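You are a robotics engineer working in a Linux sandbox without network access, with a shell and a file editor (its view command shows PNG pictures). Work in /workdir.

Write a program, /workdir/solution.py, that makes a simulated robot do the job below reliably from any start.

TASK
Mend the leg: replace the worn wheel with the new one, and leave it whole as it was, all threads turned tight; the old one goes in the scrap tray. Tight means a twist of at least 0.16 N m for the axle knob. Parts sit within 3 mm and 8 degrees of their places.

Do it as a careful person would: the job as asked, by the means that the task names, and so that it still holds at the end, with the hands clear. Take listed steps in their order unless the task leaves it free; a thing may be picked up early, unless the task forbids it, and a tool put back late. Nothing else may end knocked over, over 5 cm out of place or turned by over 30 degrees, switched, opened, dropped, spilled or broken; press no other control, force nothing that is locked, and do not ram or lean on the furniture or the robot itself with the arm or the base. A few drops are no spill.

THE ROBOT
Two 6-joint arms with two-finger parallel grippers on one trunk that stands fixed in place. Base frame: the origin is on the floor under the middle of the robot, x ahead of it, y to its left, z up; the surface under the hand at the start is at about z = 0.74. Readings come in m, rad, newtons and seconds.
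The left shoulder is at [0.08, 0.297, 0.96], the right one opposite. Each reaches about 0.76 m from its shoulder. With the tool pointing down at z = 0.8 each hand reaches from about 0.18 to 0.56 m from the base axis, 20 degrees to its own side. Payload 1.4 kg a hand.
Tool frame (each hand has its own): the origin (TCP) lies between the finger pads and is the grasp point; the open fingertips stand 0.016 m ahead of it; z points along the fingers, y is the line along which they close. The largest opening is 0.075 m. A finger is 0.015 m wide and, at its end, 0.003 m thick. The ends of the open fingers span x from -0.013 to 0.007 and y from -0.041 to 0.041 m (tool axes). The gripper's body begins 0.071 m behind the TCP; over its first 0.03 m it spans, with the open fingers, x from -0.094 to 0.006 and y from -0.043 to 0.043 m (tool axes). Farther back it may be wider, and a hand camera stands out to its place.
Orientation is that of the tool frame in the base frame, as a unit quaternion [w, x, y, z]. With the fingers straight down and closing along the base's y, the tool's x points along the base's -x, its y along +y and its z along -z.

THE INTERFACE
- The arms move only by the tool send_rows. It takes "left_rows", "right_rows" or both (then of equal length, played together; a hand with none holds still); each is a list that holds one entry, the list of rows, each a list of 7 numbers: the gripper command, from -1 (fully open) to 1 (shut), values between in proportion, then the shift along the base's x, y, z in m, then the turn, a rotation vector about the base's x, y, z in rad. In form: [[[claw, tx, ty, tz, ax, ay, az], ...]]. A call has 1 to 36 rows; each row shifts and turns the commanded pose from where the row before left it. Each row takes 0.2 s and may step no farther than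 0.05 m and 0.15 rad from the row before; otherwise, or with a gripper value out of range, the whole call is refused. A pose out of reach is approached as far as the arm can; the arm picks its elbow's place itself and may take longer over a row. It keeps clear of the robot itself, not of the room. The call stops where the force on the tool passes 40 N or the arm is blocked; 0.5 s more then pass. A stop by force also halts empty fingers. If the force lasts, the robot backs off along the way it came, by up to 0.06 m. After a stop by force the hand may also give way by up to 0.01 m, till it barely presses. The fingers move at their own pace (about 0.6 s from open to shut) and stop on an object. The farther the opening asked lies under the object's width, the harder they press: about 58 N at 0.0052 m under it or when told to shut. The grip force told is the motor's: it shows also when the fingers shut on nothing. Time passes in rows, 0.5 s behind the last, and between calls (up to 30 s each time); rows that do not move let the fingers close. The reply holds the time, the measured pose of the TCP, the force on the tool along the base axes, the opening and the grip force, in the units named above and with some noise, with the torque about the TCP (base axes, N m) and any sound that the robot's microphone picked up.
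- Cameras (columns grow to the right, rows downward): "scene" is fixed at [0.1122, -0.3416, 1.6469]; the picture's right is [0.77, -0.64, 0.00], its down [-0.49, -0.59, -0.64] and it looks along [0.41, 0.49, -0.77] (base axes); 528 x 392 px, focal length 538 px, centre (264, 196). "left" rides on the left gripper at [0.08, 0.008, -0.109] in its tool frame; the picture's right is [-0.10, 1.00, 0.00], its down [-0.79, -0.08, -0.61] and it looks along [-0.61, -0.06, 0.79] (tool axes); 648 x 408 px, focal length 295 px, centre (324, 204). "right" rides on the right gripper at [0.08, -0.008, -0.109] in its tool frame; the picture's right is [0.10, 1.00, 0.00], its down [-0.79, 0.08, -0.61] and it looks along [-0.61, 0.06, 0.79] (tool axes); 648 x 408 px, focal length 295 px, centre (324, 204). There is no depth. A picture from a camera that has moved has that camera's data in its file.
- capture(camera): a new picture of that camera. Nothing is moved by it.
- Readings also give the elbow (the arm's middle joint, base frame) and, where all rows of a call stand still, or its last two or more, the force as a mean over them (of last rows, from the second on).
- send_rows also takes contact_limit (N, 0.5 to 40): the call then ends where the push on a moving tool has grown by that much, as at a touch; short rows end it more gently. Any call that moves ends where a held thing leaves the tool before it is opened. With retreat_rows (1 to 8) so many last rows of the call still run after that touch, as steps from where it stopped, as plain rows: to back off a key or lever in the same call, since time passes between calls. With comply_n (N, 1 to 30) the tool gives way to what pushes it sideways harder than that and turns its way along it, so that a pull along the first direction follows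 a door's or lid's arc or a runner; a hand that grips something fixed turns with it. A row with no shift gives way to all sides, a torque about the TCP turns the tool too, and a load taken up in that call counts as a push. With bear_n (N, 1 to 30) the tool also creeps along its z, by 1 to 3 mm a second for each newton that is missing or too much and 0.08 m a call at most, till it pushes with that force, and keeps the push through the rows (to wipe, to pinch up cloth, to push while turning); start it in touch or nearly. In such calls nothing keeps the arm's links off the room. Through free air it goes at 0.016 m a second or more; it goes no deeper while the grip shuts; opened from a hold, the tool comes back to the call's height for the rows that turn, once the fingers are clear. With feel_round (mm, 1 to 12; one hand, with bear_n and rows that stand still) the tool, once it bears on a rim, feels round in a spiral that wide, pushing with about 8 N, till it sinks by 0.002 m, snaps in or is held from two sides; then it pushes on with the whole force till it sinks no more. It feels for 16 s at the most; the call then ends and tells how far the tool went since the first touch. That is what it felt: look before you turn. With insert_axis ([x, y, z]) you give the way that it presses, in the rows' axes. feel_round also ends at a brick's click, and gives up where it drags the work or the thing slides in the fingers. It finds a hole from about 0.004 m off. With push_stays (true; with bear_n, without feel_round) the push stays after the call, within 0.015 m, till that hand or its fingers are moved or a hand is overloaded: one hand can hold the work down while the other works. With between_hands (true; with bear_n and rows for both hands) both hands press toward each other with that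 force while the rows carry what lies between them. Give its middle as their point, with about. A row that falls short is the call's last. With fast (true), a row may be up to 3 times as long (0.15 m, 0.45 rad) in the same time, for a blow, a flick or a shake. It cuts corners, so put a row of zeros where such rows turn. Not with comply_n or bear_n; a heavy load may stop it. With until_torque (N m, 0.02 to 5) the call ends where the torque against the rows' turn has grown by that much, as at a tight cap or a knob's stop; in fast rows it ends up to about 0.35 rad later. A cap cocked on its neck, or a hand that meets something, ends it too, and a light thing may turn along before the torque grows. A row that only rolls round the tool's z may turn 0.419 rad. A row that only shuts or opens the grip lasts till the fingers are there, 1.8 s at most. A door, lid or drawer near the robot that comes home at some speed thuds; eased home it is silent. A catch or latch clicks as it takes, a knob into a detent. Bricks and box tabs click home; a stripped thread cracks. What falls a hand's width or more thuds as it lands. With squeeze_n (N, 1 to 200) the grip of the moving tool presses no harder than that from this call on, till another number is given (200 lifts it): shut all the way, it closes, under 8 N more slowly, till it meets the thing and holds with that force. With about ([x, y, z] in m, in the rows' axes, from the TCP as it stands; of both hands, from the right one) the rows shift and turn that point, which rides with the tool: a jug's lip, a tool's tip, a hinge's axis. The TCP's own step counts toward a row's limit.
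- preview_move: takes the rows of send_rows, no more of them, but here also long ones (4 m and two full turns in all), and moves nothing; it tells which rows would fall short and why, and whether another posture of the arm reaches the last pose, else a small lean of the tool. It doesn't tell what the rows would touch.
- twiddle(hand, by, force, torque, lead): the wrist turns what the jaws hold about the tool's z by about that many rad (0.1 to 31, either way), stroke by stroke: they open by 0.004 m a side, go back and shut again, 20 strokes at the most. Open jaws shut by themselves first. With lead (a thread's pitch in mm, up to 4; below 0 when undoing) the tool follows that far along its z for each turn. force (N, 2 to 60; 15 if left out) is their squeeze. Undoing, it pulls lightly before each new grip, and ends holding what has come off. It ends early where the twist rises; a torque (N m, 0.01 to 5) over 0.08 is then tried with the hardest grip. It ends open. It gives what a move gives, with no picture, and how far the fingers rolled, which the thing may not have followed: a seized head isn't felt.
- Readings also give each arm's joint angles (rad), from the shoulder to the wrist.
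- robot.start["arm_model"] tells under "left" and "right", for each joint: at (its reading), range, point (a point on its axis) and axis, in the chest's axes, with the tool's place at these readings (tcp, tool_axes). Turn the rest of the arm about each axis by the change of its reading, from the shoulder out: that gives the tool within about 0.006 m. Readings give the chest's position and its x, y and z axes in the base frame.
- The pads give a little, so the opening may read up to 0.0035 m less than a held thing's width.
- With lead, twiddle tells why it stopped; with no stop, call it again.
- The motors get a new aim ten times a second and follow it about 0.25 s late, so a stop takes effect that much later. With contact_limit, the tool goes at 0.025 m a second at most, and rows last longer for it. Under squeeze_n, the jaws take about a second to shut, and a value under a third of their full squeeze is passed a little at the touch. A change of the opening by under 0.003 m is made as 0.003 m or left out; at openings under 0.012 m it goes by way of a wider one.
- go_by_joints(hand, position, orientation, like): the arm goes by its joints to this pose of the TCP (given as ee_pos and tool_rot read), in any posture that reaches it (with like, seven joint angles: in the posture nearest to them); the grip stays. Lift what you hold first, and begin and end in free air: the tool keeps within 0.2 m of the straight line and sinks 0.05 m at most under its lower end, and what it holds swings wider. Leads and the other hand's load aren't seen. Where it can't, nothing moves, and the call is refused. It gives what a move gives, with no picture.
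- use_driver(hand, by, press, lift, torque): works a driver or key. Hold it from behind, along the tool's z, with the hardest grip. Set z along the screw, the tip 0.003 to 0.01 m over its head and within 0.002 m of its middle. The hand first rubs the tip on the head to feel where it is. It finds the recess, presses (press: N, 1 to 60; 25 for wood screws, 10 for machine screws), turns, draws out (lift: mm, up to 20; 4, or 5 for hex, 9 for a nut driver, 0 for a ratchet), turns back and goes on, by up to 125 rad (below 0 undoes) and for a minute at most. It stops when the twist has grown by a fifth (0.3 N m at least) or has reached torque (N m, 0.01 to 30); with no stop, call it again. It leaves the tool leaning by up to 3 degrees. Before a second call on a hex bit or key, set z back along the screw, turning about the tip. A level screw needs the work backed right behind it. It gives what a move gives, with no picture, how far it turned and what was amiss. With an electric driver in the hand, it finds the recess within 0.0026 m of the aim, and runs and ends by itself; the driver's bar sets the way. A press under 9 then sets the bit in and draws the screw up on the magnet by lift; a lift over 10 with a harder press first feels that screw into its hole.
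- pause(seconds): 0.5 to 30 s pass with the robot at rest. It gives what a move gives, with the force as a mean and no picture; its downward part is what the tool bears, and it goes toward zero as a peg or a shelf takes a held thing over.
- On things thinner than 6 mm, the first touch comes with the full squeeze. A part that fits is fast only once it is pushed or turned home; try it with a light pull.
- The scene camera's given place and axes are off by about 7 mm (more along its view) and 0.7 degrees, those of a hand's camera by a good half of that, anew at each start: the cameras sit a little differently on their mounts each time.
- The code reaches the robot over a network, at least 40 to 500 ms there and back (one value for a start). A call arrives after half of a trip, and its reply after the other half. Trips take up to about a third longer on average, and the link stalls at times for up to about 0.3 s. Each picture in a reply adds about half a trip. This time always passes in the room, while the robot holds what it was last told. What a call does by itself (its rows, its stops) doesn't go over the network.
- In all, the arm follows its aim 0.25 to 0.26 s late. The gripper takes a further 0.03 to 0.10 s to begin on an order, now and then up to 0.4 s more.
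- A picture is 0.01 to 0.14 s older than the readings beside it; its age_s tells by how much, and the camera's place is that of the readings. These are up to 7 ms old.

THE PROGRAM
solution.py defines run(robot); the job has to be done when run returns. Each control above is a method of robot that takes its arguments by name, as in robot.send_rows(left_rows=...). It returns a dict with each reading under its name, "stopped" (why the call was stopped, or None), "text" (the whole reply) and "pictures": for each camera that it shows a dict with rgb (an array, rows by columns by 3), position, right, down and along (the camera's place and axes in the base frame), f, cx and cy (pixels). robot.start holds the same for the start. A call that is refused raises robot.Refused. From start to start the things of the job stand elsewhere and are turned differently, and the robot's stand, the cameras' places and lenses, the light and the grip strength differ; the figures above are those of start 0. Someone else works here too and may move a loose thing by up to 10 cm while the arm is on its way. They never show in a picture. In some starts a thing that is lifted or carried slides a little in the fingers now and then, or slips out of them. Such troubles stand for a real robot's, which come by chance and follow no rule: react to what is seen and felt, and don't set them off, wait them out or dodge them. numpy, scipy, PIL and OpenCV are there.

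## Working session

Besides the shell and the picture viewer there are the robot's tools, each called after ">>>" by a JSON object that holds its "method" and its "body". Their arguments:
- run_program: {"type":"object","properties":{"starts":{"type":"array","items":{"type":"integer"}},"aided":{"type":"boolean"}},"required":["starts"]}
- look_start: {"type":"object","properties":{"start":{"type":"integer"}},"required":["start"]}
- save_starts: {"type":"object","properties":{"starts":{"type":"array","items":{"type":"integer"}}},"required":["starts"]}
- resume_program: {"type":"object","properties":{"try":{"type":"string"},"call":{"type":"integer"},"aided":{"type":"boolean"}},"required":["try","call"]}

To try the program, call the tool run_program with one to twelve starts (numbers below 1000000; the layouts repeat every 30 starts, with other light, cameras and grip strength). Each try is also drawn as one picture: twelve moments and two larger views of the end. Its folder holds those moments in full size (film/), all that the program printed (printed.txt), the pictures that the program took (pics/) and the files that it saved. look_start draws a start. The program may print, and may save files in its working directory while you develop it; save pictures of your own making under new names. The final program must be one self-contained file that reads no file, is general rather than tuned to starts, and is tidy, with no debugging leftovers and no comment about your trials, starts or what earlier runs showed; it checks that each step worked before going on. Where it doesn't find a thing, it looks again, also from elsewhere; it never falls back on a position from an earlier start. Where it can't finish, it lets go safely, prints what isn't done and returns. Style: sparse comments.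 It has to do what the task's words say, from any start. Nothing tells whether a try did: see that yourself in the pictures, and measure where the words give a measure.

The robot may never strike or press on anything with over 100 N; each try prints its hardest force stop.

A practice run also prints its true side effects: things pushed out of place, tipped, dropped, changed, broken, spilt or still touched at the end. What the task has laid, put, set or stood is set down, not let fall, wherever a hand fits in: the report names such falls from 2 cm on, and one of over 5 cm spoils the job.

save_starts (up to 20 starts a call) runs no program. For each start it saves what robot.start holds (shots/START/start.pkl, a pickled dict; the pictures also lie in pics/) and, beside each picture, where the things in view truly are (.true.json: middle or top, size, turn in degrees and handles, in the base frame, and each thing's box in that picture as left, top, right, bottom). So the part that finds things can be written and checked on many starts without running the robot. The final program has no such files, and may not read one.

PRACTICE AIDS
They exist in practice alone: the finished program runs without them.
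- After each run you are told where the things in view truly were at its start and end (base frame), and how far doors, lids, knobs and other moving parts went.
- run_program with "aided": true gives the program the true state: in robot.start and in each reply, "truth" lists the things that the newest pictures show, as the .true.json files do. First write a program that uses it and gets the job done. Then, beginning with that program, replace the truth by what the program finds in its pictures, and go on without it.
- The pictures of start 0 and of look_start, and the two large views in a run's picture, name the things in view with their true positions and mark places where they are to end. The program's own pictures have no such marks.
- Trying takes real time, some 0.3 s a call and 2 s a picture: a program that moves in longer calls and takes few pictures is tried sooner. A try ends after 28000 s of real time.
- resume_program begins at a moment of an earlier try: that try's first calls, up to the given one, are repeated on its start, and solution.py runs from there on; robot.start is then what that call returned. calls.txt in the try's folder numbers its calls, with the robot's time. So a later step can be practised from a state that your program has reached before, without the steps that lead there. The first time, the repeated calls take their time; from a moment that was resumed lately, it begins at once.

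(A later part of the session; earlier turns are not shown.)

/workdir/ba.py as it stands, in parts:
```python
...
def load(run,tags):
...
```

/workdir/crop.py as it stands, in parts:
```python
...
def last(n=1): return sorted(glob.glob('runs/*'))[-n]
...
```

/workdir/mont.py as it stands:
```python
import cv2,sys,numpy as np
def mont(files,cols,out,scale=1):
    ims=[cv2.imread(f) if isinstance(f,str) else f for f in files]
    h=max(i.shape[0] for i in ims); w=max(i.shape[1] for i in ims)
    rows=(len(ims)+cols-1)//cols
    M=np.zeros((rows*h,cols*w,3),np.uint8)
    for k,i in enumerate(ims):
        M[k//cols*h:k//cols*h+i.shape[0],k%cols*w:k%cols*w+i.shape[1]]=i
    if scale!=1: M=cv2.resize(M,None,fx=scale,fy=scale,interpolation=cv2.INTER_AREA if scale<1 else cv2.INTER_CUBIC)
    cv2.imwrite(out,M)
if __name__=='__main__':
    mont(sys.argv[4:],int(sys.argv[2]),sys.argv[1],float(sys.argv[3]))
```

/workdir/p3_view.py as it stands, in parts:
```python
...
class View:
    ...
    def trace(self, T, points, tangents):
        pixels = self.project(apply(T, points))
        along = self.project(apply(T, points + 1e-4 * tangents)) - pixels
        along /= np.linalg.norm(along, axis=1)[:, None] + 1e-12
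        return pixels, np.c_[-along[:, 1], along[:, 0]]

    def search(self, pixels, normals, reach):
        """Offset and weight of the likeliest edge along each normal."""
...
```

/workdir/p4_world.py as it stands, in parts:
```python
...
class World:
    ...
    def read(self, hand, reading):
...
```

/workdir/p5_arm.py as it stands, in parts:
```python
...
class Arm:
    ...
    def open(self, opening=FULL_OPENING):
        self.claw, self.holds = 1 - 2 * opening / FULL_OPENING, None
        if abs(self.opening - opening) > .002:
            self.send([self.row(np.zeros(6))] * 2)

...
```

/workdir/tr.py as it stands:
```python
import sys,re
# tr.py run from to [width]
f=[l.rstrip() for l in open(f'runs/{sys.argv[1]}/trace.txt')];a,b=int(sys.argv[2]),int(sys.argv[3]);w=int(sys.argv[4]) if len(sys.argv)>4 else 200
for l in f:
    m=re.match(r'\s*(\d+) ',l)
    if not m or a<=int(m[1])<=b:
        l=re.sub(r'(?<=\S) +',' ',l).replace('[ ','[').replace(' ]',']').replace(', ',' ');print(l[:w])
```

```bash
cd /workdir; python tr.py 018_start8 186 268 260 | sed 's/lag.*f \[/f [/' | cut -c1-235 | head -100
```

```text
186 see r cover 0.71/74 innov [0.2 -0.1 -0.1] [-0.4 -0.6 -0.] | in leg [276.4 98.7 -0.2] lean 0.9 yaw -37.7 inhand [-0.8 0.3 17.6] | true [358. -320. 740.] tilt 0 yaw -161.0 est [358.8 -319.6 739.1] -157.5
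186 let_go right cover
187 r t298 n2 at [354.9 -320.6 756.2] az-3.6 f [0.6 -0.5 -0.6] [0.0 0.0 0.02] w60.0
188 r t299 n3 at [351.4 -322.4 803.9] az-3.6 f [0.6 0.1 -0.8] [-0.04 -0.01 -0.02] w60.0
190 see r cover 0.65/78 innov [0.9 0.2 0.4] [0. 0. -0.7] | in leg [277.1 98.5 0.1] lean 0.0 yaw -37.3 | true [358. -320. 740.] tilt 0 yaw -161.0 est [358.3 -320. 739.6] -157.1
190 carry worn wheel tray
190 plan worn wheel [0.543 -0.271 0.74]
190 -> right 16 66
190 withdraw left
190 take right worn wheel
190 grasp right worn wheel
190 approach right worn wheel 0
191 r t302 n2 at [351.6 -322. 803.6] az-3.8 f [0.3 -0.2 -1.3] [0.0 -0.03 -0.04] w54.0
192 r t304 n6 at [348.6 -322.3 916.2] az-3.6 f [0.2 -0.5 -1.2] [-0.03 -0.01 0.01] w54.0
193 r t307 n14 at [406.7 -35.1 918.3] az37.3 f [-0.1 0.5 0.3] [-0.01 0.04 -0.06] w54.0
194 r t308 n1 at [406.9 -33.9 914.9] az37.4 f [0.8 -0.1 1.2] [-0.01 0.0 0.05] w54.0
195 see r leg 0.59/241 innov [-1.3 -0.5 -0.] [-0.1 0.1 -0.1] | true [445. 24. 803.] tilt 0 yaw -120.0 est [410.8 -30.4 739.6] -119.9
195 see r worn wheel 0.61/175 innov [0. -0.1 -0.1] [-0.1 -0.1 -0.2] | in leg [0. -0. 57.] lean 0.0 yaw -1.6 | true [411. -34. 797.] tilt 0 yaw -120.0 est [410.9 -30.5 796.6] -121.5
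196 r t309 n2 at [406.7 -34.1 875.4] az37.4 f [0.1 -0.1 0.6] [0.0 -0.01 0.02] w54.0
198 see r leg 0.55/221 innov [0.2 -0.6 -0.1] [-0. -0. -0.1] | true [445. 24. 803.] tilt 0 yaw -120.0 est [410.7 -30.4 739.7] -119.9
198 see r worn wheel 0.57/174 innov [0.1 -0.1 0.] [-0. -0.1 -0.4] | in leg [0. -0. 57.] lean 0.0 yaw -1.9 | true [411. -34. 797.] tilt 0 yaw -120.0 est [410.8 -30.4 796.7] -121.8
199 r t313 n1 at [407.5 -33.6 844.2] az37.4 f [-1.4 -1.5 -0.1] [0.0 0.0 0.02] w54.0 {'contact_limit': 9}
201 see r leg 0.53/181 innov [-0.1 0.1 -0.1] [-0.1 -0. -0.] | true [445. 24. 803.] tilt 0 yaw -120.0 est [410.8 -30.4 739.6] -119.9
201 see r worn wheel 0.56/157 innov [0. 0. -0.] [-0. -0.1 0.1] | in leg [0. -0. 57.] lean 0.1 yaw -1.7 | true [411. -34. 797.] tilt 0 yaw -120.0 est [410.8 -30.4 796.6] -121.6
202 r t316 n1 at [407. -33. 841.8] az37.4 f [-1.7 -1.7 0.4] [-0.02 0.0 0.03] w54.0
203 r t317 n1 at [408.7 -32.5 843.4] az37.5 f [0.8 0.3 0.3] [-0.01 0.02 0.0] w54.0
203 clasp right worn wheel
204 r t318 n3 at [408.6 -32.3 843.4] az37.9 f [-0.8 -0.2 0.8] [-0.04 0.0 -0.04] w31.2 {'squeeze_n': 55}
204 draw_up right
205 r t322 n4 at [407.1 -33.6 921.1] az37.9 f [-0.1 -0.6 -1.5] [0.01 -0.03 0.0] w31.2 {'contact_limit': 10}
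205 set_down right tray
206 r t323 n1 at [406. -34.5 933.8] az37.9 f [-1.2 -0.9 -1.7] [-0.01 -0.04 -0.03] w31.2
207 r t326 n13 at [537.3 -268.3 933.1] az3.8 f [-0.2 0.4 -1.7] [0.01 -0.02 0.0] w31.2
208 r t328 n6 at [535.4 -271.5 833.] az3.6 f [2.3 0.2 -0.1] [-0.03 0.01 -0.04] w31.2
210 see r worn wheel 0.52/145 innov [0.9 -0.2 -0.1] [0.2 -0.2 -0.] | in leg [145.8 229.4 46.4] lean 1.1 yaw -35.9 inhand [10.9 0.2 45.8] | true [537. -273. 788.] tilt 1 yaw -155.0 est [537. -271.2 785.8] -155.8
211 MISS r tray 0.29/21 innov [1.2 0.1 -1.] [-0. 0. 0.2]
211 locate tray left right
211 withdraw left 0
212 see l tray 0.56/82 innov [-0.5 0.5 -0.1] [-0. 0. -0.2] | true [543. -269. 754.] tilt 0 yaw -91.0 est [542.4 -271.2 739.6] 89.7
212 withdraw left
213 r t331 n1 at [535.2 -271.4 832.6] az3.6 f [-0.9 0.9 -1.1] [-0.03 0.02 -0.05] w31.2
214 see r worn wheel 0.52/145 innov [0.1 -0. 0.] [0. -0.1 -0.] | in leg [145.8 229.4 46.3] lean 1.1 yaw -35.9 inhand [10.9 0.2 45.7] | true [537. -273. 788.] tilt 1 yaw -155.0 est [537. -271.2 785.7] -155.8
215 MISS r tray 0.32/23 innov [1.4 0. -1.2] [-0. 0. 0.2]
215 locate tray left right
215 withdraw left 0
216 see l tray 0.57/82 innov [-0.5 0.1 -0.2] [-0. 0. -0.2] | true [543. -269. 754.] tilt 0 yaw -91.0 est [542.4 -271.4 739.6] 89.7
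216 withdraw left
217 r t332 n1 at [536.7 -271.4 831.6] az3.6 f [-1.5 0.1 -1.8] [0.03 -0.02 0.02] w31.2
218 see r worn wheel 0.52/145 innov [0.1 -0. 0.1] [0. -0.1 -0.] | in leg [144.9 230.7 45.8] lean 1.2 yaw -36.0 inhand [10.9 0.2 45.7] | true [539. -273. 788.] tilt 1 yaw -155.0 est [538.6 -271. 785.2] -155.8
219 MISS r tray 0.33/23 innov [4.2 -0.3 -1.] [-0. 0. 0.7]
219 locate tray left right
219 withdraw left 0
220 see l tray 0.55/81 innov [-0.2 0.4 -0.1] [0. 0. -0.4] | true [543. -269. 754.] tilt 0 yaw -91.0 est [542.3 -271.4 739.6] 89.6
220 withdraw left
221 r t334 n1 at [536.7 -271.4 831.7] az3.6 f [-1.6 0.1 -0.9] [0.01 -0.01 -0.02] w31.2
222 see r worn wheel 0.52/145 innov [0.1 -0. 0.] [-0. -0. -0.] | in leg [145. 230.7 45.8] lean 1.2 yaw -36.0 inhand [10.9 0.2 45.7] | true [539. -273. 788.] tilt 1 yaw -155.0 est [538.6 -271.1 785.2] -155.9
223 MISS r tray 0.23/16 innov [3.4 -0.1 -1.] [-0. 0. 3.3]
223 locate tray left right
223 withdraw left 0
224 see l tray 0.56/83 innov [-0.2 0.2 -0.1] [0. 0. -0.3] | true [543. -269. 754.] tilt 0 yaw -91.0 est [542.3 -271.5 739.6] 89.5
224 withdraw left
225 r t336 n1 at [537. -272.3 831.9] az3.6 f [1.6 -1.0 -0.5] [0.02 0.0 -0.01] w31.2
226 see r worn wheel 0.52/146 innov [0. -0. 0.] [-0. 0. -0.] | in leg [145. 231. 46.1] lean 1.2 yaw -35.9 inhand [10.9 0.2 45.7] | true [539. -274. 788.] tilt 1 yaw -155.0 est [538.8 -271.3 785.5] -155.8
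227 MISS r tray 0.33/22 innov [4.8 -0.3 -1.2] [-0. -0. 0.9]
227 locate tray left right
227 withdraw left 0
228 see l tray 0.56/82 innov [-0.2 -0. -0.1] [-0. 0. -0.2] | true [543. -269. 754.] tilt 0 yaw -91.0 est [542.3 -271.5 739.6] 89.5
228 withdraw left
228 finish
228 withdraw left
228 set_down right
228 free_spot right []
229 >> right hand would fall short: row 2 3 (row 2: the arm would meet the other arm; short by 0.158 m and 0.0 rad; another posture of the arm reaches the last pose)
230 >> right hand would fall short: row 2 3 (row 2: the arm would meet the other arm; short by 0.162 m and 0.0 rad; no clear posture reaches the last pose from here; it does with the tool turned by [-0.244 0.052 -0.052] rad about the b
231 >> right hand would fall short: row 2 3 (row 2: the arm would meet the other arm; short by 0.16 m and 0.0 rad; another posture of the arm reaches the last pose)
233 r t338 n6 at [535.2 -272.4 934.2] az4.0 f [-3.1 0.0 -1.9] [-0.04 -0.02 0.0] w31.2
234 r t343 n20 at [279.6 75.5 934.4] az59.8 f [-0.3 -1.9 -2.3] [0.0 0.0 0.01] w31.2
235 r t344 n5 at [279.3 76.2 830.3] az60.1 f [-1.8 -2.6 -1.5] [-0.05 0.03 -0.03] w31.2
237 see r worn wheel 0.64/178 innov [-0.2 -0. -0.1] [-0. 0.2 0.] | in leg [-29.1 -168.2 44.1] lean 0.9 yaw 20.7 inhand [10.9 0.2 45.7] | true [281. 74. 782.] tilt 1 yaw -98.0 est [279.4 78.6 783.9] -99.2
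238 r t348 n1 at [278.9 76.2 797.6] az60.2 f [-1.3 -0.5 -0.6] [-0.03 0.03 -0.02] w31.2 {'contact_limit': 9}
238 sink [0.279 0.078 0.775]
239 r t349 n1 at [278. 76.5 793.2] az60.3 f [-0.9 -1.5 -0.5] [-0.05 0.01 0.03] w31.2
240 r t350 n1 at [278.2 76.6 789.2] az60.3 f [0.0 0.5 -1.5] [0.0 -0.01 -0.01] w31.2
241 r t351 n1 at [278. 76.8 789.1] az60.3 f [0.6 -1.4 2.8] [0.06 0.01 0.04] w31.2
242 r t352 n1 at [278.1 76.6 788.9] az60.3 f [0.0 -0.9 4.6] [0.05 0.02 0.0] w31.2
243 r t352 n1 at [278.2 76.7 789.5] az60.3 f [0.5 1.1 -0.7] [0.0 0.04 0.03] w31.2
244 see r worn wheel 0.61/171 innov [-0. -0.1 0.] [-0.1 0.1 0.] | in leg [-28.8 -168.9 2.9] lean 1.0 yaw 20.8 inhand [10.9 0.2 45.7] | true [281. 74. 740.] tilt 1 yaw -98.0 est [278.6 78.7 742.7] -99.1
244 let_go right worn wheel
245 r t354 n2 at [277.8 76.8 789.3] az60.4 f [0.4 0.4 -0.2] [-0.02 0.05 0.02] w54.0
246 r t355 n3 at [277.8 76.6 837.7] az60.5 f [1.6 1.4 -1.6] [-0.02 0.0 0.0] w54.0
248 MISS r worn wheel 0.29/94 innov [-3.1 0.6 0.4] [-0.1 0.2 -2.1]
248 sink [0.278 0.077 0.638]
249 r t358 n1 at [278.5 77.8 839.1] az60.9 f [0.2 -0.4 -0.2] [0.02 -0.01 0.02] w54.0
250 r t359 n1 at [279.4 78.2 835.5] az60.9 f [-1.2 -2.7 0.7] [-0.06 0.02 -0.02] w54.0
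251 r t360 n1 at [278.8 78.2 831.9] az60.8 f [-1.1 -0.1 0.2] [-0.04 0.03 0.0] w54.0
252 r t360 n1 at [278.6 78.1 827.5] az60.9 f [-0.5 0.6 0.6] [-0.02 -0.01 -0.01] w54.0
253 r t361 n1 at [278.4 77.8 824.3] az60.8 f [-0.2 -1.2 1.1] [0.0 0.0 -0.01] w54.0
254 r t362 n1 at [278.6 78.5 819.9] az60.8 f [-0.7 -0.1 0.5] [-0.03 0.0 -0.02] w54.0
255 r t363 n1 at [279.5 78.7 815.7] az60.9 f [2.3 3.8 -0.3] [-0.06 0.02 -0.01] w54.0
256 r t363 n1 at [278.9 78.4 810.2] az60.9 f [-0.1 -0.8 1.0] [-0.03 0.02 -0.05] w54.0
```

```bash
cd /workdir; python tr.py 018_start17 225 268 260 | sed 's/lag.*f \[/f [/' | cut -c1-235 | head -60
```

```text
225 r t368 n1 at [533.3 -260.2 799.5] az5.0 f [-0.7 -0.3 -0.7] [0.0 0.01 0.01] w31.3
226 r t369 n1 at [533.1 -260.1 794.6] az5.0 f [-1.2 -0.5 -1.6] [0.0 -0.01 -0.03] w31.3
227 r t370 n1 at [534. -260. 791.1] az4.9 f [0.1 -0.1 -1.6] [0.03 0.01 -0.01] w31.3
228 r t371 n1 at [534. -260. 790.] az4.9 f [-1.5 -1.1 1.1] [0.02 0.0 0.01] w31.3
229 r t372 n1 at [534. -259.9 789.7] az4.9 f [-0.8 0.0 3.0] [0.0 0.03 -0.02] w31.3
230 r t372 n1 at [534. -260.1 790.8] az5.0 f [0.9 0.2 -1.2] [0.0 -0.01 0.02] w31.3
231 see r worn wheel 0.62/169 innov [-0.1 -0. 0.] [0. 0.1 -0.] | in leg [163.6 163.2 4.1] lean 0.7 yaw -29.5 inhand [8.2 0.1 45.1] | true [547. -253. 744.] tilt 0 yaw -150.0 est [536.4 -260.5 745.2] -147.4
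231 let_go right worn wheel
232 r t374 n2 at [533.9 -260. 790.5] az4.8 f [-0.7 1.0 -0.3] [0.02 -0.03 0.0] w54.4
233 r t375 n3 at [532. -260. 838.] az5.0 f [-3.1 0.1 0.1] [-0.01 -0.03 0.02] w54.4
235 see r worn wheel 0.64/195 innov [-0.3 0.1 -0.] [-0.1 -0.2 0.3] | in leg [163.3 163.5 4.3] lean 0.1 yaw -28.9 | true [547. -253. 744.] tilt 0 yaw -150.0 est [536.9 -260.3 745.4] -146.9
235 carry new wheel leg
235 plan new wheel [0.469 -0.04 0.799]
235 -> left 26 36
235 withdraw right
236 r t379 n5 at [532.9 -260.2 921.1] az5.0 f [-2.7 -0.3 -0.1] [0.03 -0.03 -0.02] w54.4
237 r t383 n15 at [297.3 -252.1 1017.] az9.9 f [1.3 -0.7 -0.2] [-0.02 0.01 0.01] w54.4
237 take left new wheel
237 grasp left new wheel
238 approach left new wheel 0
239 l t384 n2 at [295.9 249.8 1016.2] az-10.4 f [0.4 0.3 0.4] [0.01 0.01 -0.02] w54.1
240 l t387 n12 at [539.6 268.5 919.1] az-4.3 f [2.1 -0.3 0.5] [0.02 0.04 -0.01] w54.1
241 l t388 n3 at [541.4 268.4 861.1] az-4.2 f [-0.3 0.4 1.7] [0.04 0.05 -0.03] w54.1
243 see l new wheel 0.78/211 innov [3.1 1.2 1.4] [-0.1 0.9 0.3] | in leg [-309.2 -75.1 -0.4] lean 0.1 yaw 118.2 | true [551. 274. 740.] tilt 0 yaw -79.0 est [550.1 267.1 741.4] -0.0
244 l t391 n2 at [544.1 265.8 820.4] az-4.2 f [-1.0 -0.4 0.0] [0.0 0.03 -0.03] w54.1
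246 see l new wheel 0.70/222 innov [0.1 0.1 0.8] [-0.1 0.5 0.1] | in leg [-308.9 -75.1 -0.5] lean 0.1 yaw 118.3 | true [551. 274. 740.] tilt 0 yaw -79.0 est [551.3 266. 741.4] -0.0
247 l t395 n1 at [546.3 264.5 791.] az-4.3 f [-2.1 0.9 0.6] [-0.02 0.03 0.02] w54.1 {'contact_limit': 9}
249 see l new wheel 0.63/192 innov [-0.2 -0.5 0.2] [-0. 0.3 0.1] | in leg [-308.8 -75.1 -0.5] lean 0.1 yaw 118.4 | true [551. 274. 740.] tilt 0 yaw -79.0 est [551.7 265.5 741.5] -0.0
250 l t398 n1 at [544.9 265.9 787.7] az-4.2 f [-3.6 -0.2 0.5] [-0.02 -0.04 -0.02] w54.1
250 clasp left new wheel
251 l t399 n3 at [545.7 265.7 788.2] az-4.2 f [-0.1 -0.4 1.8] [0.0 -0.04 0.01] w32.0 {'squeeze_n': 55}
252 l t400 n2 at [537.1 266.7 810.5] az-4.2 f [0.9 -0.2 -3.3] [0.0 -0.01 0.03] w32.0
252 mount left
253 l t402 n6 at [536.4 268.2 934.4] az-4.3 f [-4.3 0.8 -2.7] [0.01 -0.01 0.02] w32.0
254 >> ['stopped in row 8 (left hand): the held thing left the tool; the commanded pose is now the measured one']
254 refind left new wheel
255 l t406 n2 at [506.5 121.9 946.2] az-21.4 f [0.1 0.5 -0.3] [-0.02 0.02 0.01] w74.8
256 l t407 n1 at [506.5 121.9 946.2] az-21.4 f [0.6 -0.3 0.2] [0.02 -0.02 -0.03] w74.8
256 watch left
257 l t410 n11 at [424.3 128.4 968.3] az-74.8 f [0.2 -0.6 0.7] [0.01 -0.04 0.02] w74.8
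259 MISS l leg 0.28/142 innov [-1.4 2.1 2.3] [0.2 -0.4 -0.5]
259 locate leg left right
259 withdraw left 0
260 l t415 n14 at [297.5 249.6 1014.3] az-10.4 f [0.8 -0.8 0.3] [-0.03 -0.01 0.0] w74.8
262 MISS l leg 0.34/174 innov [-1.5 -1.2 0.8] [0.2 0.1 -0.5]
262 MISS l leg 0.34/175
262 withdraw left
262 withdraw right 0
264 MISS r leg
264 MISS r leg 0.31/141
264 withdraw right
264 withdraw left 1
265 l t425 n5 at [357.2 318.3 1014.8] az14.5 f [-2.2 0.2 -1.5] [0.04 -0.06 0.0] w74.8
267 MISS l leg
267 MISS l leg 0.43/87
267 withdraw left
268 l t431 n5 at [298.7 252.6 1014.6] az-9.7 f [2.9 -0.8 0.7] [0.03 -0.05 0.01] w74.8
268 withdraw right 1
```

```bash
cd /workdir; python mont.py v/a.jpg 2 0.5 runs/018_start8/o211.jpg runs/018_start8/o248.jpg runs/018_start17/o259.jpg runs/018_start17/o262.jpg; python - <<'E'
import pickle
L=pickle.load(open('/workdir/runs/018_start17/log.pkl','rb'))['log']
print(L[253][2]['text'][-500:]); print([t for t in L[261][2]['truth'] if 'wheel' in t['name']])
E
```

```text
 0.982, 0.05]
right_force: [-0.1, 0.4, -0.4]
right_moment: [-0.01, 0.0, 0.01]
right_width: 0.0544
right_gripper_force: 0.0
right_joint angles: [0.185, -0.202, 0.0, 1.855, 1.157, 1.506, 0.03]
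right_elbow: [0.0272, -0.306, 1.2192]
left joints allow a turn about the tool's z of: [2.094, -2.094]
chest position: [0.0001, 0.0001, 0.9601]
chest axes: [[1.0, 0.0, 0.0], [0.0, 1.0, 0.0], [0.0, 0.0, 1.0]]
stopped in row 8 (left hand): the held thing left the tool; the commanded pose is now the measured one
[{'name': 'new wheel', 'centre': [0.526, 0.159, 0.778], 'size': [0.125, 0.125, 0.04], 'yaw': -94.0, 'tilt': 27, 'foot_top_z': [0.721, 0.834], 'handles': [[0.548, 0.119, 0.807]]}, {'name': 'worn wheel', 'centre': [0.547, -0.253, 0.764], 'size': [0.125, 0.125, 0.04], 'yaw': -150.0, 'tilt': 0, 'foot_top_z': [0.744, 0.784], 'handles': [[0.52, -0.3, 0.769]]}]
```

View /workdir/v/a.jpg

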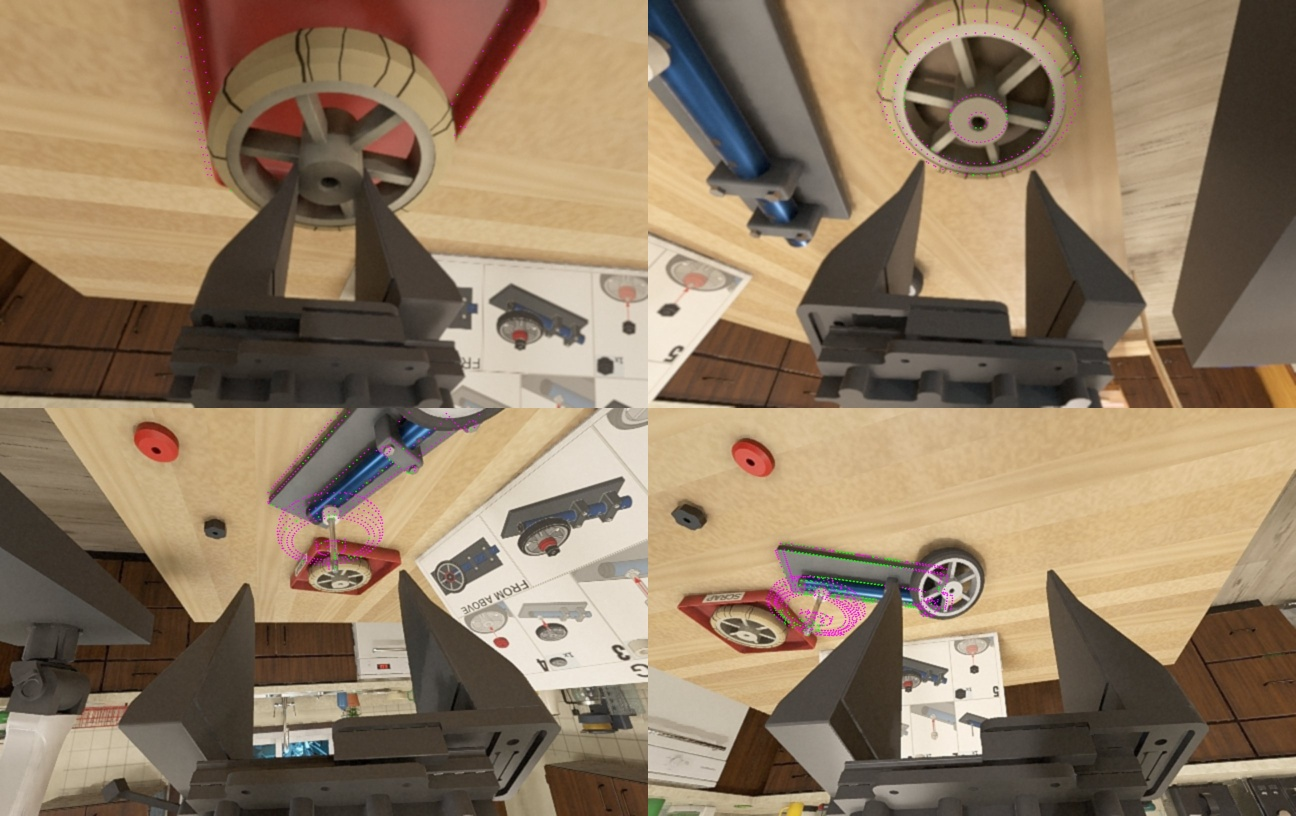

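```bash
cd /workdir; cat > scan.py <<'E'
import sys,re,glob,numpy as np,collections
S=collections.defaultdict(list)
for f in sorted(sum((glob.glob(f'/workdir/runs/{a}*/trace.txt') for a in sys.argv[1:] if a[0]!='-'),[])):
    L=open(f).read().split('\n');o=[];last={};ctx=''
    for l in L:
        w=l.split()
        if len(w)<2 or not w[0].isdigit():
            if l.strip(): o.append(l[:100])
            continue
        if w[1] in('carry','tighten','mount','set_down','unscrew','screw_down','approach','survey','refind'):ctx=w[1]
        m=re.match(r'\s*(\d+)\s+(see|MISS) (\w) (leg|knob|cover|tray|worn wheel|new wheel) ?([\d.]+)?/?(\d+)?',l)
        if m:
            n=m[4]
            if m[2]=='MISS' and m[5] and int(m[1])>16 and float(m[5])>0:o.append(f'{m[1]}:MISS {m[3]} {n} {m[5]}/{m[6]} ({ctx})')
            if m[2]=='see':
                S[n].append(float(m[5]));h=re.search(r'inhand \[(.*?)\]',l);t=re.search(r'true \[(.*?)\] tilt (\d+)',l)
                if h:
                    v=np.array(h[1].split(),float)
                    if n in last and last[n][0]=='h' and np.abs(v-last[n][1]).max()>1.5:o.append(f'{m[1]}:slide {n} {np.round(v-last[n][1],1)}')
                    i=re.search(r'innov \[(.*?)\] \[(.*?)\]',l)
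                    if i and (np.abs(np.array(i[1].split(),float)).max()>4 or np.abs(np.array(i[2].split(),float)[:2]).max()>4):o.append(f'{m[1]}:inhand innov {n} {i[1]} {i[2]}')
                    last[n]=('h',v)
                elif t:
                    v=np.array(t[1].split(),float)
                    if n in last and last[n][0]=='t' and np.abs(v-last[n][1])[:2].max()>2.5:o.append(f'{m[1]}:moved {n} {v-last[n][1]}')
                    last[n]=('t',v)
        if w[1] in('refind','finish') and w[1]!='finish':o.append(f'{w[0]}:'+' '.join(w[1:]))
        if w[1]=='draw_up' and ctx=='mount':o.append(f'{w[0]}:remount')
        if 'feel_round' in l:o.append(f'{w[0]}:feel')
        if 'STOP' in l and 'until_torque' not in l and 'feel' not in l:o.append(f'{w[0]}:STOP({ctx})')
        if w[1]=='grasp' and ctx in('unscrew','screw_down') :o.append(f'{w[0]}:regrasp')
    print(f.split('/')[-2],'; '.join(o)[:900])
if '-s' in sys.argv:
  for n,v in S.items():print(n,len(v),np.percentile(v,[0,1,5,50]).round(2))
E
python scan.py 017_start5 017_start24 018 -s
```

```text
017_start24 11:regrasp; 263:remount; 283:remount; 306:remount; 324:feel; 426:regrasp
017_start5 11:regrasp; 170:inhand innov cover -1.1 -0.9 -1.5 -9.2 -0.2 -1.1; 367:regrasp
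018_start10 11:regrasp; 255:feel; 259:slide new wheel [ 2.2  0.8 -1.1]; 260:remount; 277:feel; 393:regrasp
018_start11 13:regrasp; 201:refind right worn wheel; 248:MISS l new wheel 0.07/19 (approach); 248:refind left new wheel; 253:MISS l new wheel 0.14/41 (refind); 253:moved new wheel [76. 26.  0.]; 277:inhand innov new wheel -2.3  0.2 -8.2 -0.1  0.8  0. ; 295:remount; 416:feel; 424:regrasp
018_start12 14:regrasp; 369:remount; 394:remount; 415:remount; 548:regrasp
018_start13 13:regrasp; 232:MISS l new wheel 0.04/13 (approach); 232:refind left new wheel; 238:MISS l new wheel 0.07/19 (refind); 238:moved new wheel [ 2. 96.  0.]; 275:feel; 279:slide new wheel [ 3.3 -0.6 -2.3]; 279:inhand innov new wheel -4.1 -0.6  0.3 -1.2  6.3  0.2; 280:remount; 295:feel; 299:slide new wheel [ 2.3 -0.7 -1.8]; 299:inhand innov new wheel -3.1 -0.7  0.1 -1.   5.1  0.4; 300:remount; 315:feel; 416:regrasp
018_start14 12:regrasp; 253:slide new wheel [3.3 0.  0.5]; 258:slide new wheel [-2.9 -0.1 -0.8]; 386:regrasp
018_start15 12:regrasp; 365:regrasp
018_start16 14:regrasp; 369:regrasp
018_start17 13:regrasp; 197:refind right worn wheel; 254:refind left new wheel; 259:MISS l leg 0.28/142 (refind); 262:MISS l leg 0.34/174 (refind); 262:MISS l leg 0.34/175 (refind); 264:MISS r leg 0.31/141 (refind); 267:MISS l leg 0.43/87 (refind); 271:MISS r leg 0.31/116 (refind); 275:MISS l leg 0.35/153 (refind); 279:MISS r leg 0.34/123 (refind); 283:MISS l leg 0.27/152 (refind); 287:MISS r leg 0.23/133 (refind)
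018_start6 12:regrasp; 387:regrasp
018_start7 11:regrasp; 250:feel; 351:regrasp
018_start8 13:regrasp; 211:MISS r tray 0.29/21 (set_down); 215:MISS r tray 0.32/23 (set_down); 219:MISS r tray 0.33/23 (set_down); 223:MISS r tray 0.23/16 (set_down); 227:MISS r tray 0.33/22 (set_down); 248:MISS r worn wheel 0.29/94 (set_down)
018_start9 13:regrasp; 379:regrasp
leg 985 [0.38 0.52 0.55 0.63]
new wheel 188 [0.5  0.52 0.54 0.63]
tray 32 [0.39 0.39 0.4  0.52]
knob 723 [0.37 0.46 0.56 0.7 ]
cover 192 [0.38 0.48 0.54 0.69]
worn wheel 96 [0.45 0.46 0.52 0.61]
```

```bash
cd /workdir; c(){ python tr.py $1 $2 $3 300 | grep -v "see . leg" | sed 's/lag.*f \[/f [/; s/innov \[[^]]*\] \[[^]]*\]//; s/ est .*//' | cut -c1-200; }; c 018_start11 190 202; echo; c 018_start17 188 198; echo; c 018_start12 352 370
```

```text
191 see r worn wheel 0.68/171  | in leg [-0. -0. 57.] lean 0.0 yaw -1.7 | true [393. 99. 797.] tilt 0 yaw -143.0
192 r t360 n3 at [386.4 98.2 875.9] az50.4 f [2.8 3.3 0.2] [-0.02 0.01 -0.01] w54.0
194 see r worn wheel 0.63/190  | in leg [-0. 0. 57.] lean 0.0 yaw -3.2 | true [393. 99. 797.] tilt 0 yaw -143.0
195 r t365 n1 at [385.8 97.5 846.9] az50.5 f [-0.1 -2.0 -0.1] [-0.03 0.03 0.01] w54.0 {'contact_limit': 9}
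197 see r worn wheel 0.60/170  | in leg [-0. 0. 57.] lean 0.0 yaw -2.9 | true [393. 99. 797.] tilt 0 yaw -143.0
198 r t368 n1 at [386.2 98.1 843.5] az50.6 f [-1.8 -1.4 0.4] [0.01 -0.04 0.0] w54.0
199 r t369 n1 at [388. 96.7 844.1] az50.6 f [1.1 2.4 0.7] [-0.03 0.02 -0.01] w54.0
199 clasp right worn wheel
200 r t371 n3 at [387.4 97.2 843.4] az50.5 f [-1.3 -1.8 -0.4] [0.0 0.01 -0.01] w32.4 {'squeeze_n': 55}
200 draw_up right
201 >> ['stopped in row 4 (right hand): the held thing left the tool; the commanded pose is now the measured one']
201 refind right worn wheel
202 r t376 n2 at [388.4 96.6 893.2] az50.6 f [-0.8 1.1 -0.4] [-0.01 -0.02 0.02] w74.8

189 see r worn wheel 0.63/188  | in leg [0. -0. 57.] lean 0.0 yaw 2.3 | true [477. -37. 797.] tilt 0 yaw -118.0
190 r t319 n1 at [467.5 -39.3 847.4] az32.8 f [0.6 0.1 1.4] [0.0 0.04 -0.01] w54.1 {'contact_limit': 9}
192 see r worn wheel 0.59/170  | in leg [0. -0. 56.9] lean 0.1 yaw 1.8 | true [477. -37. 797.] tilt 0 yaw -118.0
193 r t322 n1 at [467.9 -39.4 845.8] az32.5 f [-0.1 0.0 0.8] [0.01 0.03 -0.02] w54.1
194 r t323 n1 at [466.5 -41.2 842.5] az32.4 f [0.2 -0.3 0.2] [-0.01 0.0 0.01] w54.1
195 r t324 n1 at [467.1 -41.4 843.6] az32.5 f [0.2 0.3 0.4] [-0.01 0.01 -0.02] w54.1
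195 clasp right worn wheel
196 r t325 n3 at [467.4 -40.7 844.5] az32.5 f [0.0 0.1 0.3] [-0.02 0.03 0.01] w32.0 {'squeeze_n': 55}
196 draw_up right
197 >> ['stopped in row 4 (right hand): the held thing left the tool; the commanded pose is now the measured one']
197 refind right worn wheel
198 r t330 n2 at [467.2 -40.9 910.1] az32.5 f [-0.2 0.1 -0.1] [-0.03 0.01 0.03] w74.8

352 l t488 n1 at [520.5 8.4 929.4] az-32.6 f [1.9 -2.0 -0.9] [0.03 0.03 -0.06] w31.6
352 sink [0.522 0.007 0.92] {'steer': True}
353 l t488 n1 at [520.8 8.4 924.5] az-32.6 f [1.9 -1.1 -0.5] [0.05 0.05 0.01] w31.6
354 l t489 n1 at [521. 8.5 918.4] az-32.6 f [-4.8 3.8 -2.7] [0.0 -0.03 0.03] w31.6
356 see l new wheel 0.60/174  | in leg [-1.3 -1.5 134.1] lean 1.0 yaw 56.7 inhand [16.5 0.3 43.8] | true [516. 16. 874.] tilt 1 yaw -137.0
357 see r new wheel 0.66/172  | in leg [-1.2 -1.5 134.] lean 1.0 yaw 56.7 inhand [16.5 0.3 43.9] | true [516. 16. 874.] tilt 1 yaw -137.0
357 sink [0.522 0.007 0.908] {'steer': True}
358 l t492 n1 at [521.2 7.5 913.] az-32.2 f [2.1 -1.3 -0.3] [0.04 0.02 0.0] w31.6
359 l t493 n1 at [522.1 7.7 910.9] az-32.2 f [-1.2 1.2 -1.9] [0.06 0.04 0.01] w31.6
360 l t494 n1 at [521. 8.5 905.5] az-32.3 f [-2.2 1.6 -2.3] [0.01 0.01 0.06] w31.6
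360 sink [0.522 0.007 0.83]
361 l t495 n1 at [521.5 7.1 903.7] az-32.6 f [0.8 -0.7 -0.8] [0.04 0.06 0.0] w31.6
362 l t496 n1 at [521.3 7.2 901.4] az-32.5 f [-1.5 0.4 -1.5] [0.06 0.06 0.0] w31.6
363 l t497 n1 at [521.5 7.1 898.5] az-32.5 f [0.5 0.1 -1.3] [0.02 0.03 -0.01] w31.6
364 l t497 n1 at [521. 6.9 895.5] az-32.6 f [0.6 0.2 -1.2] [0.02 0.04 0.04] w31.6
365 l t498 n1 at [520.8 6.7 895.] az-32.7 f [0.5 -0.5 0.9] [0.0 0.02 0.02] w31.6
366 l t499 n1 at [521. 7. 894.8] az-32.6 f [0.4 -0.5 1.7] [0.04 0.05 -0.02] w31.4
367 l t500 n1 at [521. 6.9 895.4] az-32.6 f [-0.7 1.2 -1.5] [0.01 0.0 0.03] w31.4
368 see l new wheel 0.58/169  | in leg [0.1 0.2 111.] lean 0.4 yaw 56.7 inhand [16.6 0.3 43.8] | true [517. 15. 851.] tilt 0 yaw -137.0
369 see r new wheel 0.69/188  | in leg [-0.1 0.1 111.2] lean 0.4 yaw 56.6 inhand [16.6 0.3 43.8] | true [517. 15. 851.] tilt 0 yaw -137.0
369 draw_up left
370 l t503 n3 at [522.6 6. 931.1] az-32.7 f [-0.7 0.8 -1.8] [-0.01 0.0 -0.01] w31.4 {'contact_limit': 10}
```

```bash
cd /workdir; c(){ python tr.py $1 $2 $3 300 | grep -v "see . leg" | sed 's/lag.*f \[/f [/; s/innov \[[^]]*\] \[[^]]*\]//; s/ est .*//' | cut -c1-200; }; c 018_start13 266 322 | grep -v "see l"; python - <<'E'
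import pickle,re
for s,cs in ((13,(275,295,315)),(10,(255,277)),(7,(250,)),(11,(416,))):
  L=pickle.load(open(f'/workdir/runs/018_start{s}/log.pkl','rb'))['log']
  for c in cs: print(s,c,[l[:150] for l in L[c-1][2]['text'].split('\n') if 'went since' in l or 'stopped' in l],L[c-1][2]['time_s']-L[c-2][2]['time_s'])
E
```

```text
266 l t420 n1 at [471.4 -73.8 921.] az-42.2 f [2.2 -1.6 -1.1] [0.03 0.03 0.01] w32.8
269 see r new wheel 0.60/161  | in leg [-2.5 -0.4 134.2] lean 1.3 yaw 45.8 inhand [17.8 -0. 43.4] | true [478. -82. 874.] tilt 1 yaw -123.0
269 sink [0.471 -0.076 0.908] {'steer': True}
270 l t423 n1 at [471.3 -74.7 916.] az-42.5 f [2.5 -1.8 -1.5] [0.0 0.05 0.01] w32.8
271 l t424 n1 at [470.9 -74.8 911.3] az-42.4 f [-1.5 1.6 -2.4] [-0.02 0.02 -0.05] w32.8
272 l t425 n1 at [472. -76.2 911.] az-42.4 f [2.8 -2.5 -0.4] [0.03 0.05 -0.01] w32.8
273 l t426 n1 at [471.6 -76.1 910.5] az-42.4 f [0.5 -0.3 0.4] [0.03 0.03 -0.04] w32.8
274 l t427 n1 at [471. -75.6 914.6] az-42.5 f [-0.7 1.2 -2.4] [-0.02 0.02 -0.02] w32.8
275 >> ['the left tool went since the first touch: [0.0001 0.0007 -0.002]']
275 l t444 n2 at [470.9 -77.1 908.2] az-41.5 f [0.3 1.9 4.8] [0.15 0.1 -0.03] w32.8 {'bear_n': 5 'feel_round': 3 'insert_axis': [0 0 -1]}
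275 sink [0.471 -0.076 0.83]
276 l t446 n2 at [471.3 -77. 907.6] az-41.8 f [-4.7 4.8 5.0] [0.12 -0.01 0.02] w32.8
277 l t446 n2 at [471.1 -77.4 907.8] az-42.0 f [-1.6 1.0 7.6] [0.14 0.1 0.0] w32.8
278 l t448 n3 at [471. -77.4 907.9] az-41.9 f [-3.6 3.4 3.1] [0.06 0.01 0.0] w32.8
280 see r new wheel 0.62/162  | in leg [0.4 0.8 124.2] lean 2.1 yaw 46.2 inhand [21.2 -0.6 40.9] | true [479. -85. 864.] tilt 2 yaw -122.0
280 draw_up left
281 l t450 n1 at [469.7 -74.7 909.7] az-41.7 f [-3.0 3.8 -0.2] [0.01 -0.01 0.02] w32.8 {'contact_limit': 10}
282 l t451 n3 at [466.2 -72.7 913.6] az-41.8 f [-1.0 0.2 -2.2] [-0.01 -0.02 0.0] w32.8
282 watch right
283 r t452 n1 at [394.7 -240.6 971.6] az62.6 f [-0.5 0.1 0.0] [-0.02 -0.01 -0.05] w74.9
285 see r new wheel 0.62/164  | in leg [-2.4 -3.3 127.3] lean 0.8 yaw 46.4 inhand [21.1 -0.6 41.] | true [474. -82. 867.] tilt 1 yaw -122.0
286 l t454 n2 at [465.4 -72.7 923.] az-41.8 f [-0.5 -0.1 -2.2] [-0.02 -0.02 0.0] w32.8
286 sink [0.47 -0.075 0.919] {'steer': True}
287 l t455 n1 at [465.8 -73.2 921.7] az-41.8 f [3.2 -1.8 0.0] [0.01 0.04 -0.03] w32.8
288 l t456 n1 at [464.9 -75.4 916.1] az-42.8 f [0.2 -0.7 -0.2] [-0.01 0.02 0.04] w32.8
290 see r new wheel 0.61/162  | in leg [0.9 -6. 131.2] lean 0.2 yaw 45.4 inhand [21.2 -0.6 41.] | true [472. -85. 871.] tilt 0 yaw -123.0
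290 sink [0.47 -0.075 0.907] {'steer': True}
291 l t458 n1 at [466.4 -77.4 910.7] az-43.0 f [-1.8 1.9 -2.7] [0.03 -0.01 0.0] w32.8
292 l t459 n1 at [468.3 -78.1 910.3] az-42.8 f [-1.2 0.4 0.3] [0.07 0.07 0.02] w32.8
293 l t459 n1 at [468.4 -78. 910.] az-42.8 f [-4.5 1.2 1.1] [0.02 0.02 0.02] w32.8
294 l t460 n1 at [469.2 -76.1 912.3] az-42.7 f [-1.9 1.2 -1.7] [0.0 0.02 -0.03] w32.8
295 >> ['the left tool went since the first touch: [-0.0001 0.0005 -0.0009]']
295 l t478 n2 at [471. -75.4 908.6] az-40.9 f [0.1 0.4 3.9] [0.05 0.01 -0.01] w32.8 {'bear_n': 5 'feel_round': 3 'insert_axis': [0 0 -1]}
295 sink [0.47 -0.075 0.829]
296 l t479 n4 at [470. -76.3 908.4] az-41.8 f [-1.1 1.4 6.4] [0.09 0.06 -0.01] w32.8
297 l t480 n4 at [470.2 -76.4 908.] az-41.7 f [-0.9 1.1 5.9] [0.08 0.08 0.0] w32.8
298 l t482 n4 at [470.2 -76.3 908.5] az-41.8 f [-2.2 1.1 2.7] [-0.05 -0.06 0.0] w32.8
300 see r new wheel 0.60/155  | in leg [4.1 2.4 126.5] lean 3.2 yaw 46.5 inhand [23.5 -1.3 39.2] | true [480. -87. 866.] tilt 3 yaw -121.0
300 draw_up left
301 l t484 n2 at [465.8 -71.3 908.] az-41.5 f [0.4 -1.7 0.2] [-0.08 -0.07 0.02] w32.4 {'contact_limit': 10}
302 l t486 n4 at [461.5 -67.3 910.3] az-42.0 f [-1.4 1.7 -0.8] [-0.07 -0.04 0.0] w32.4
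302 watch right
304 see r new wheel 0.62/159  | in leg [-5.9 -6.5 126.1] lean 3.5 yaw 46.4 inhand [23.4 -1.3 39.2] | true [470. -77. 866.] tilt 4 yaw -121.0
305 l t488 n4 at [454.8 -63.7 916.9] az-42.1 f [-2.1 1.5 -1.8] [0.0 0.04 0.0] w32.4
305 sink [0.47 -0.075 0.918] {'steer': True}
308 see r new wheel 0.62/165  | in leg [-11.3 -15.2 133.] lean 0.4 yaw 46.1 inhand [23.4 -1.3 39.2] | true [462. -73. 873.] tilt 1 yaw -121.0
308 sink [0.47 -0.075 0.906] {'steer': True}
309 l t492 n1 at [464.4 -72.9 911.8] az-42.1 f [-2.8 1.2 -2.1] [-0.06 -0.01 -0.01] w32.4
310 l t492 n1 at [466.5 -74.5 910.3] az-42.3 f [1.5 -0.9 -1.4] [0.03 0.07 0.0] w32.4
311 l t493 n1 at [469.6 -74.9 908.2] az-42.5 f [1.9 -1.9 -0.7] [0.02 0.06 0.01] w32.4
312 l t494 n1 at [469.8 -75.2 907.7] az-42.7 f [-1.4 0.3 3.2] [0.1 0.11 0.05] w32.4
313 l t495 n1 at [470.3 -75.6 907.3] az-42.3 f [-3.3 2.7 2.8] [0.04 0.11 0.02] w32.4
314 l t496 n1 at [469.5 -74.3 908.] az-42.5 f [-1.7 1.9 -1.5] [0.01 -0.03 0.01] w32.4
315 >> ['the left tool went since the first touch: [0.0009 0.0019 -0.0005]']
315 l t517 n2 at [473.1 -70.5 840.3] az-48.6 f [-2.8 -5.1 0.4] [0.18 -0.18 -0.02] w32.4 {'bear_n': 5 'feel_round': 3 'insert_axis': [0 0 -1]}
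315 sink [0.47 -0.075 0.828]
316 l t518 n1 at [473. -70.7 839.7] az-48.4 f [-6.5 -2.8 3.6] [0.24 -0.34 -0.07] w32.4
317 l t519 n1 at [473.1 -70.5 839.5] az-48.2 f [-6.6 -1.4 4.9] [0.26 -0.27 -0.01] w32.4
318 l t520 n1 at [473.3 -70.1 840.3] az-48.2 f [-4.1 -3.6 1.9] [0.22 -0.34 -0.07] w32.4
320 see r new wheel 0.63/166  | in leg [-1.4 0.3 56.3] lean 1.6 yaw 39.6 inhand [24.7 -1.1 37.7] | true [478. -83. 797.] tilt 2 yaw -126.0
320 let_go left new wheel
321 l t522 n2 at [478.2 -64.1 838.3] az-46.6 f [-2.0 -2.9 0.2] [-0.01 -0.02 -0.09] w54.6
322 l t523 n3 at [502.8 -30. 882.] az-46.5 f [0.7 -1.3 -0.5] [0.0 0.01 -0.03] w54.2
322 withdraw right
13 275 ['the left tool went since the first touch: [0.0001, 0.0007, -0.002]'] 17.80000000000001
13 295 ['the left tool went since the first touch: [-0.0001, 0.0005, -0.0009]'] 17.399999999999977
13 315 ['the left tool went since the first touch: [0.0009, 0.0019, -0.0005]'] 21.599999999999966
10 255 ['the left tool went since the first touch: [-0.0005, 0.0009, -0.0204]', 'stopped in row 2 (left hand): it sank and bears again, or is held from two sides; the commanded pose is now the measured one'] 6.5
10 277 ['the left tool went since the first touch: [0.0007, 0.0001, -0.0246]'] 17.699999999999932
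7 250 ['the left tool went since the first touch: [0.0012, -0.0001, -0.0667]', 'stopped in row 2 (left hand): it sank and bears again, or is held from two sides; the commanded pose is now the measured one'] 16.599999999999966
11 416 ['the left tool went since the first touch: [-0.0002, 0.0012, -0.0054]'] 17.600000000000023
```

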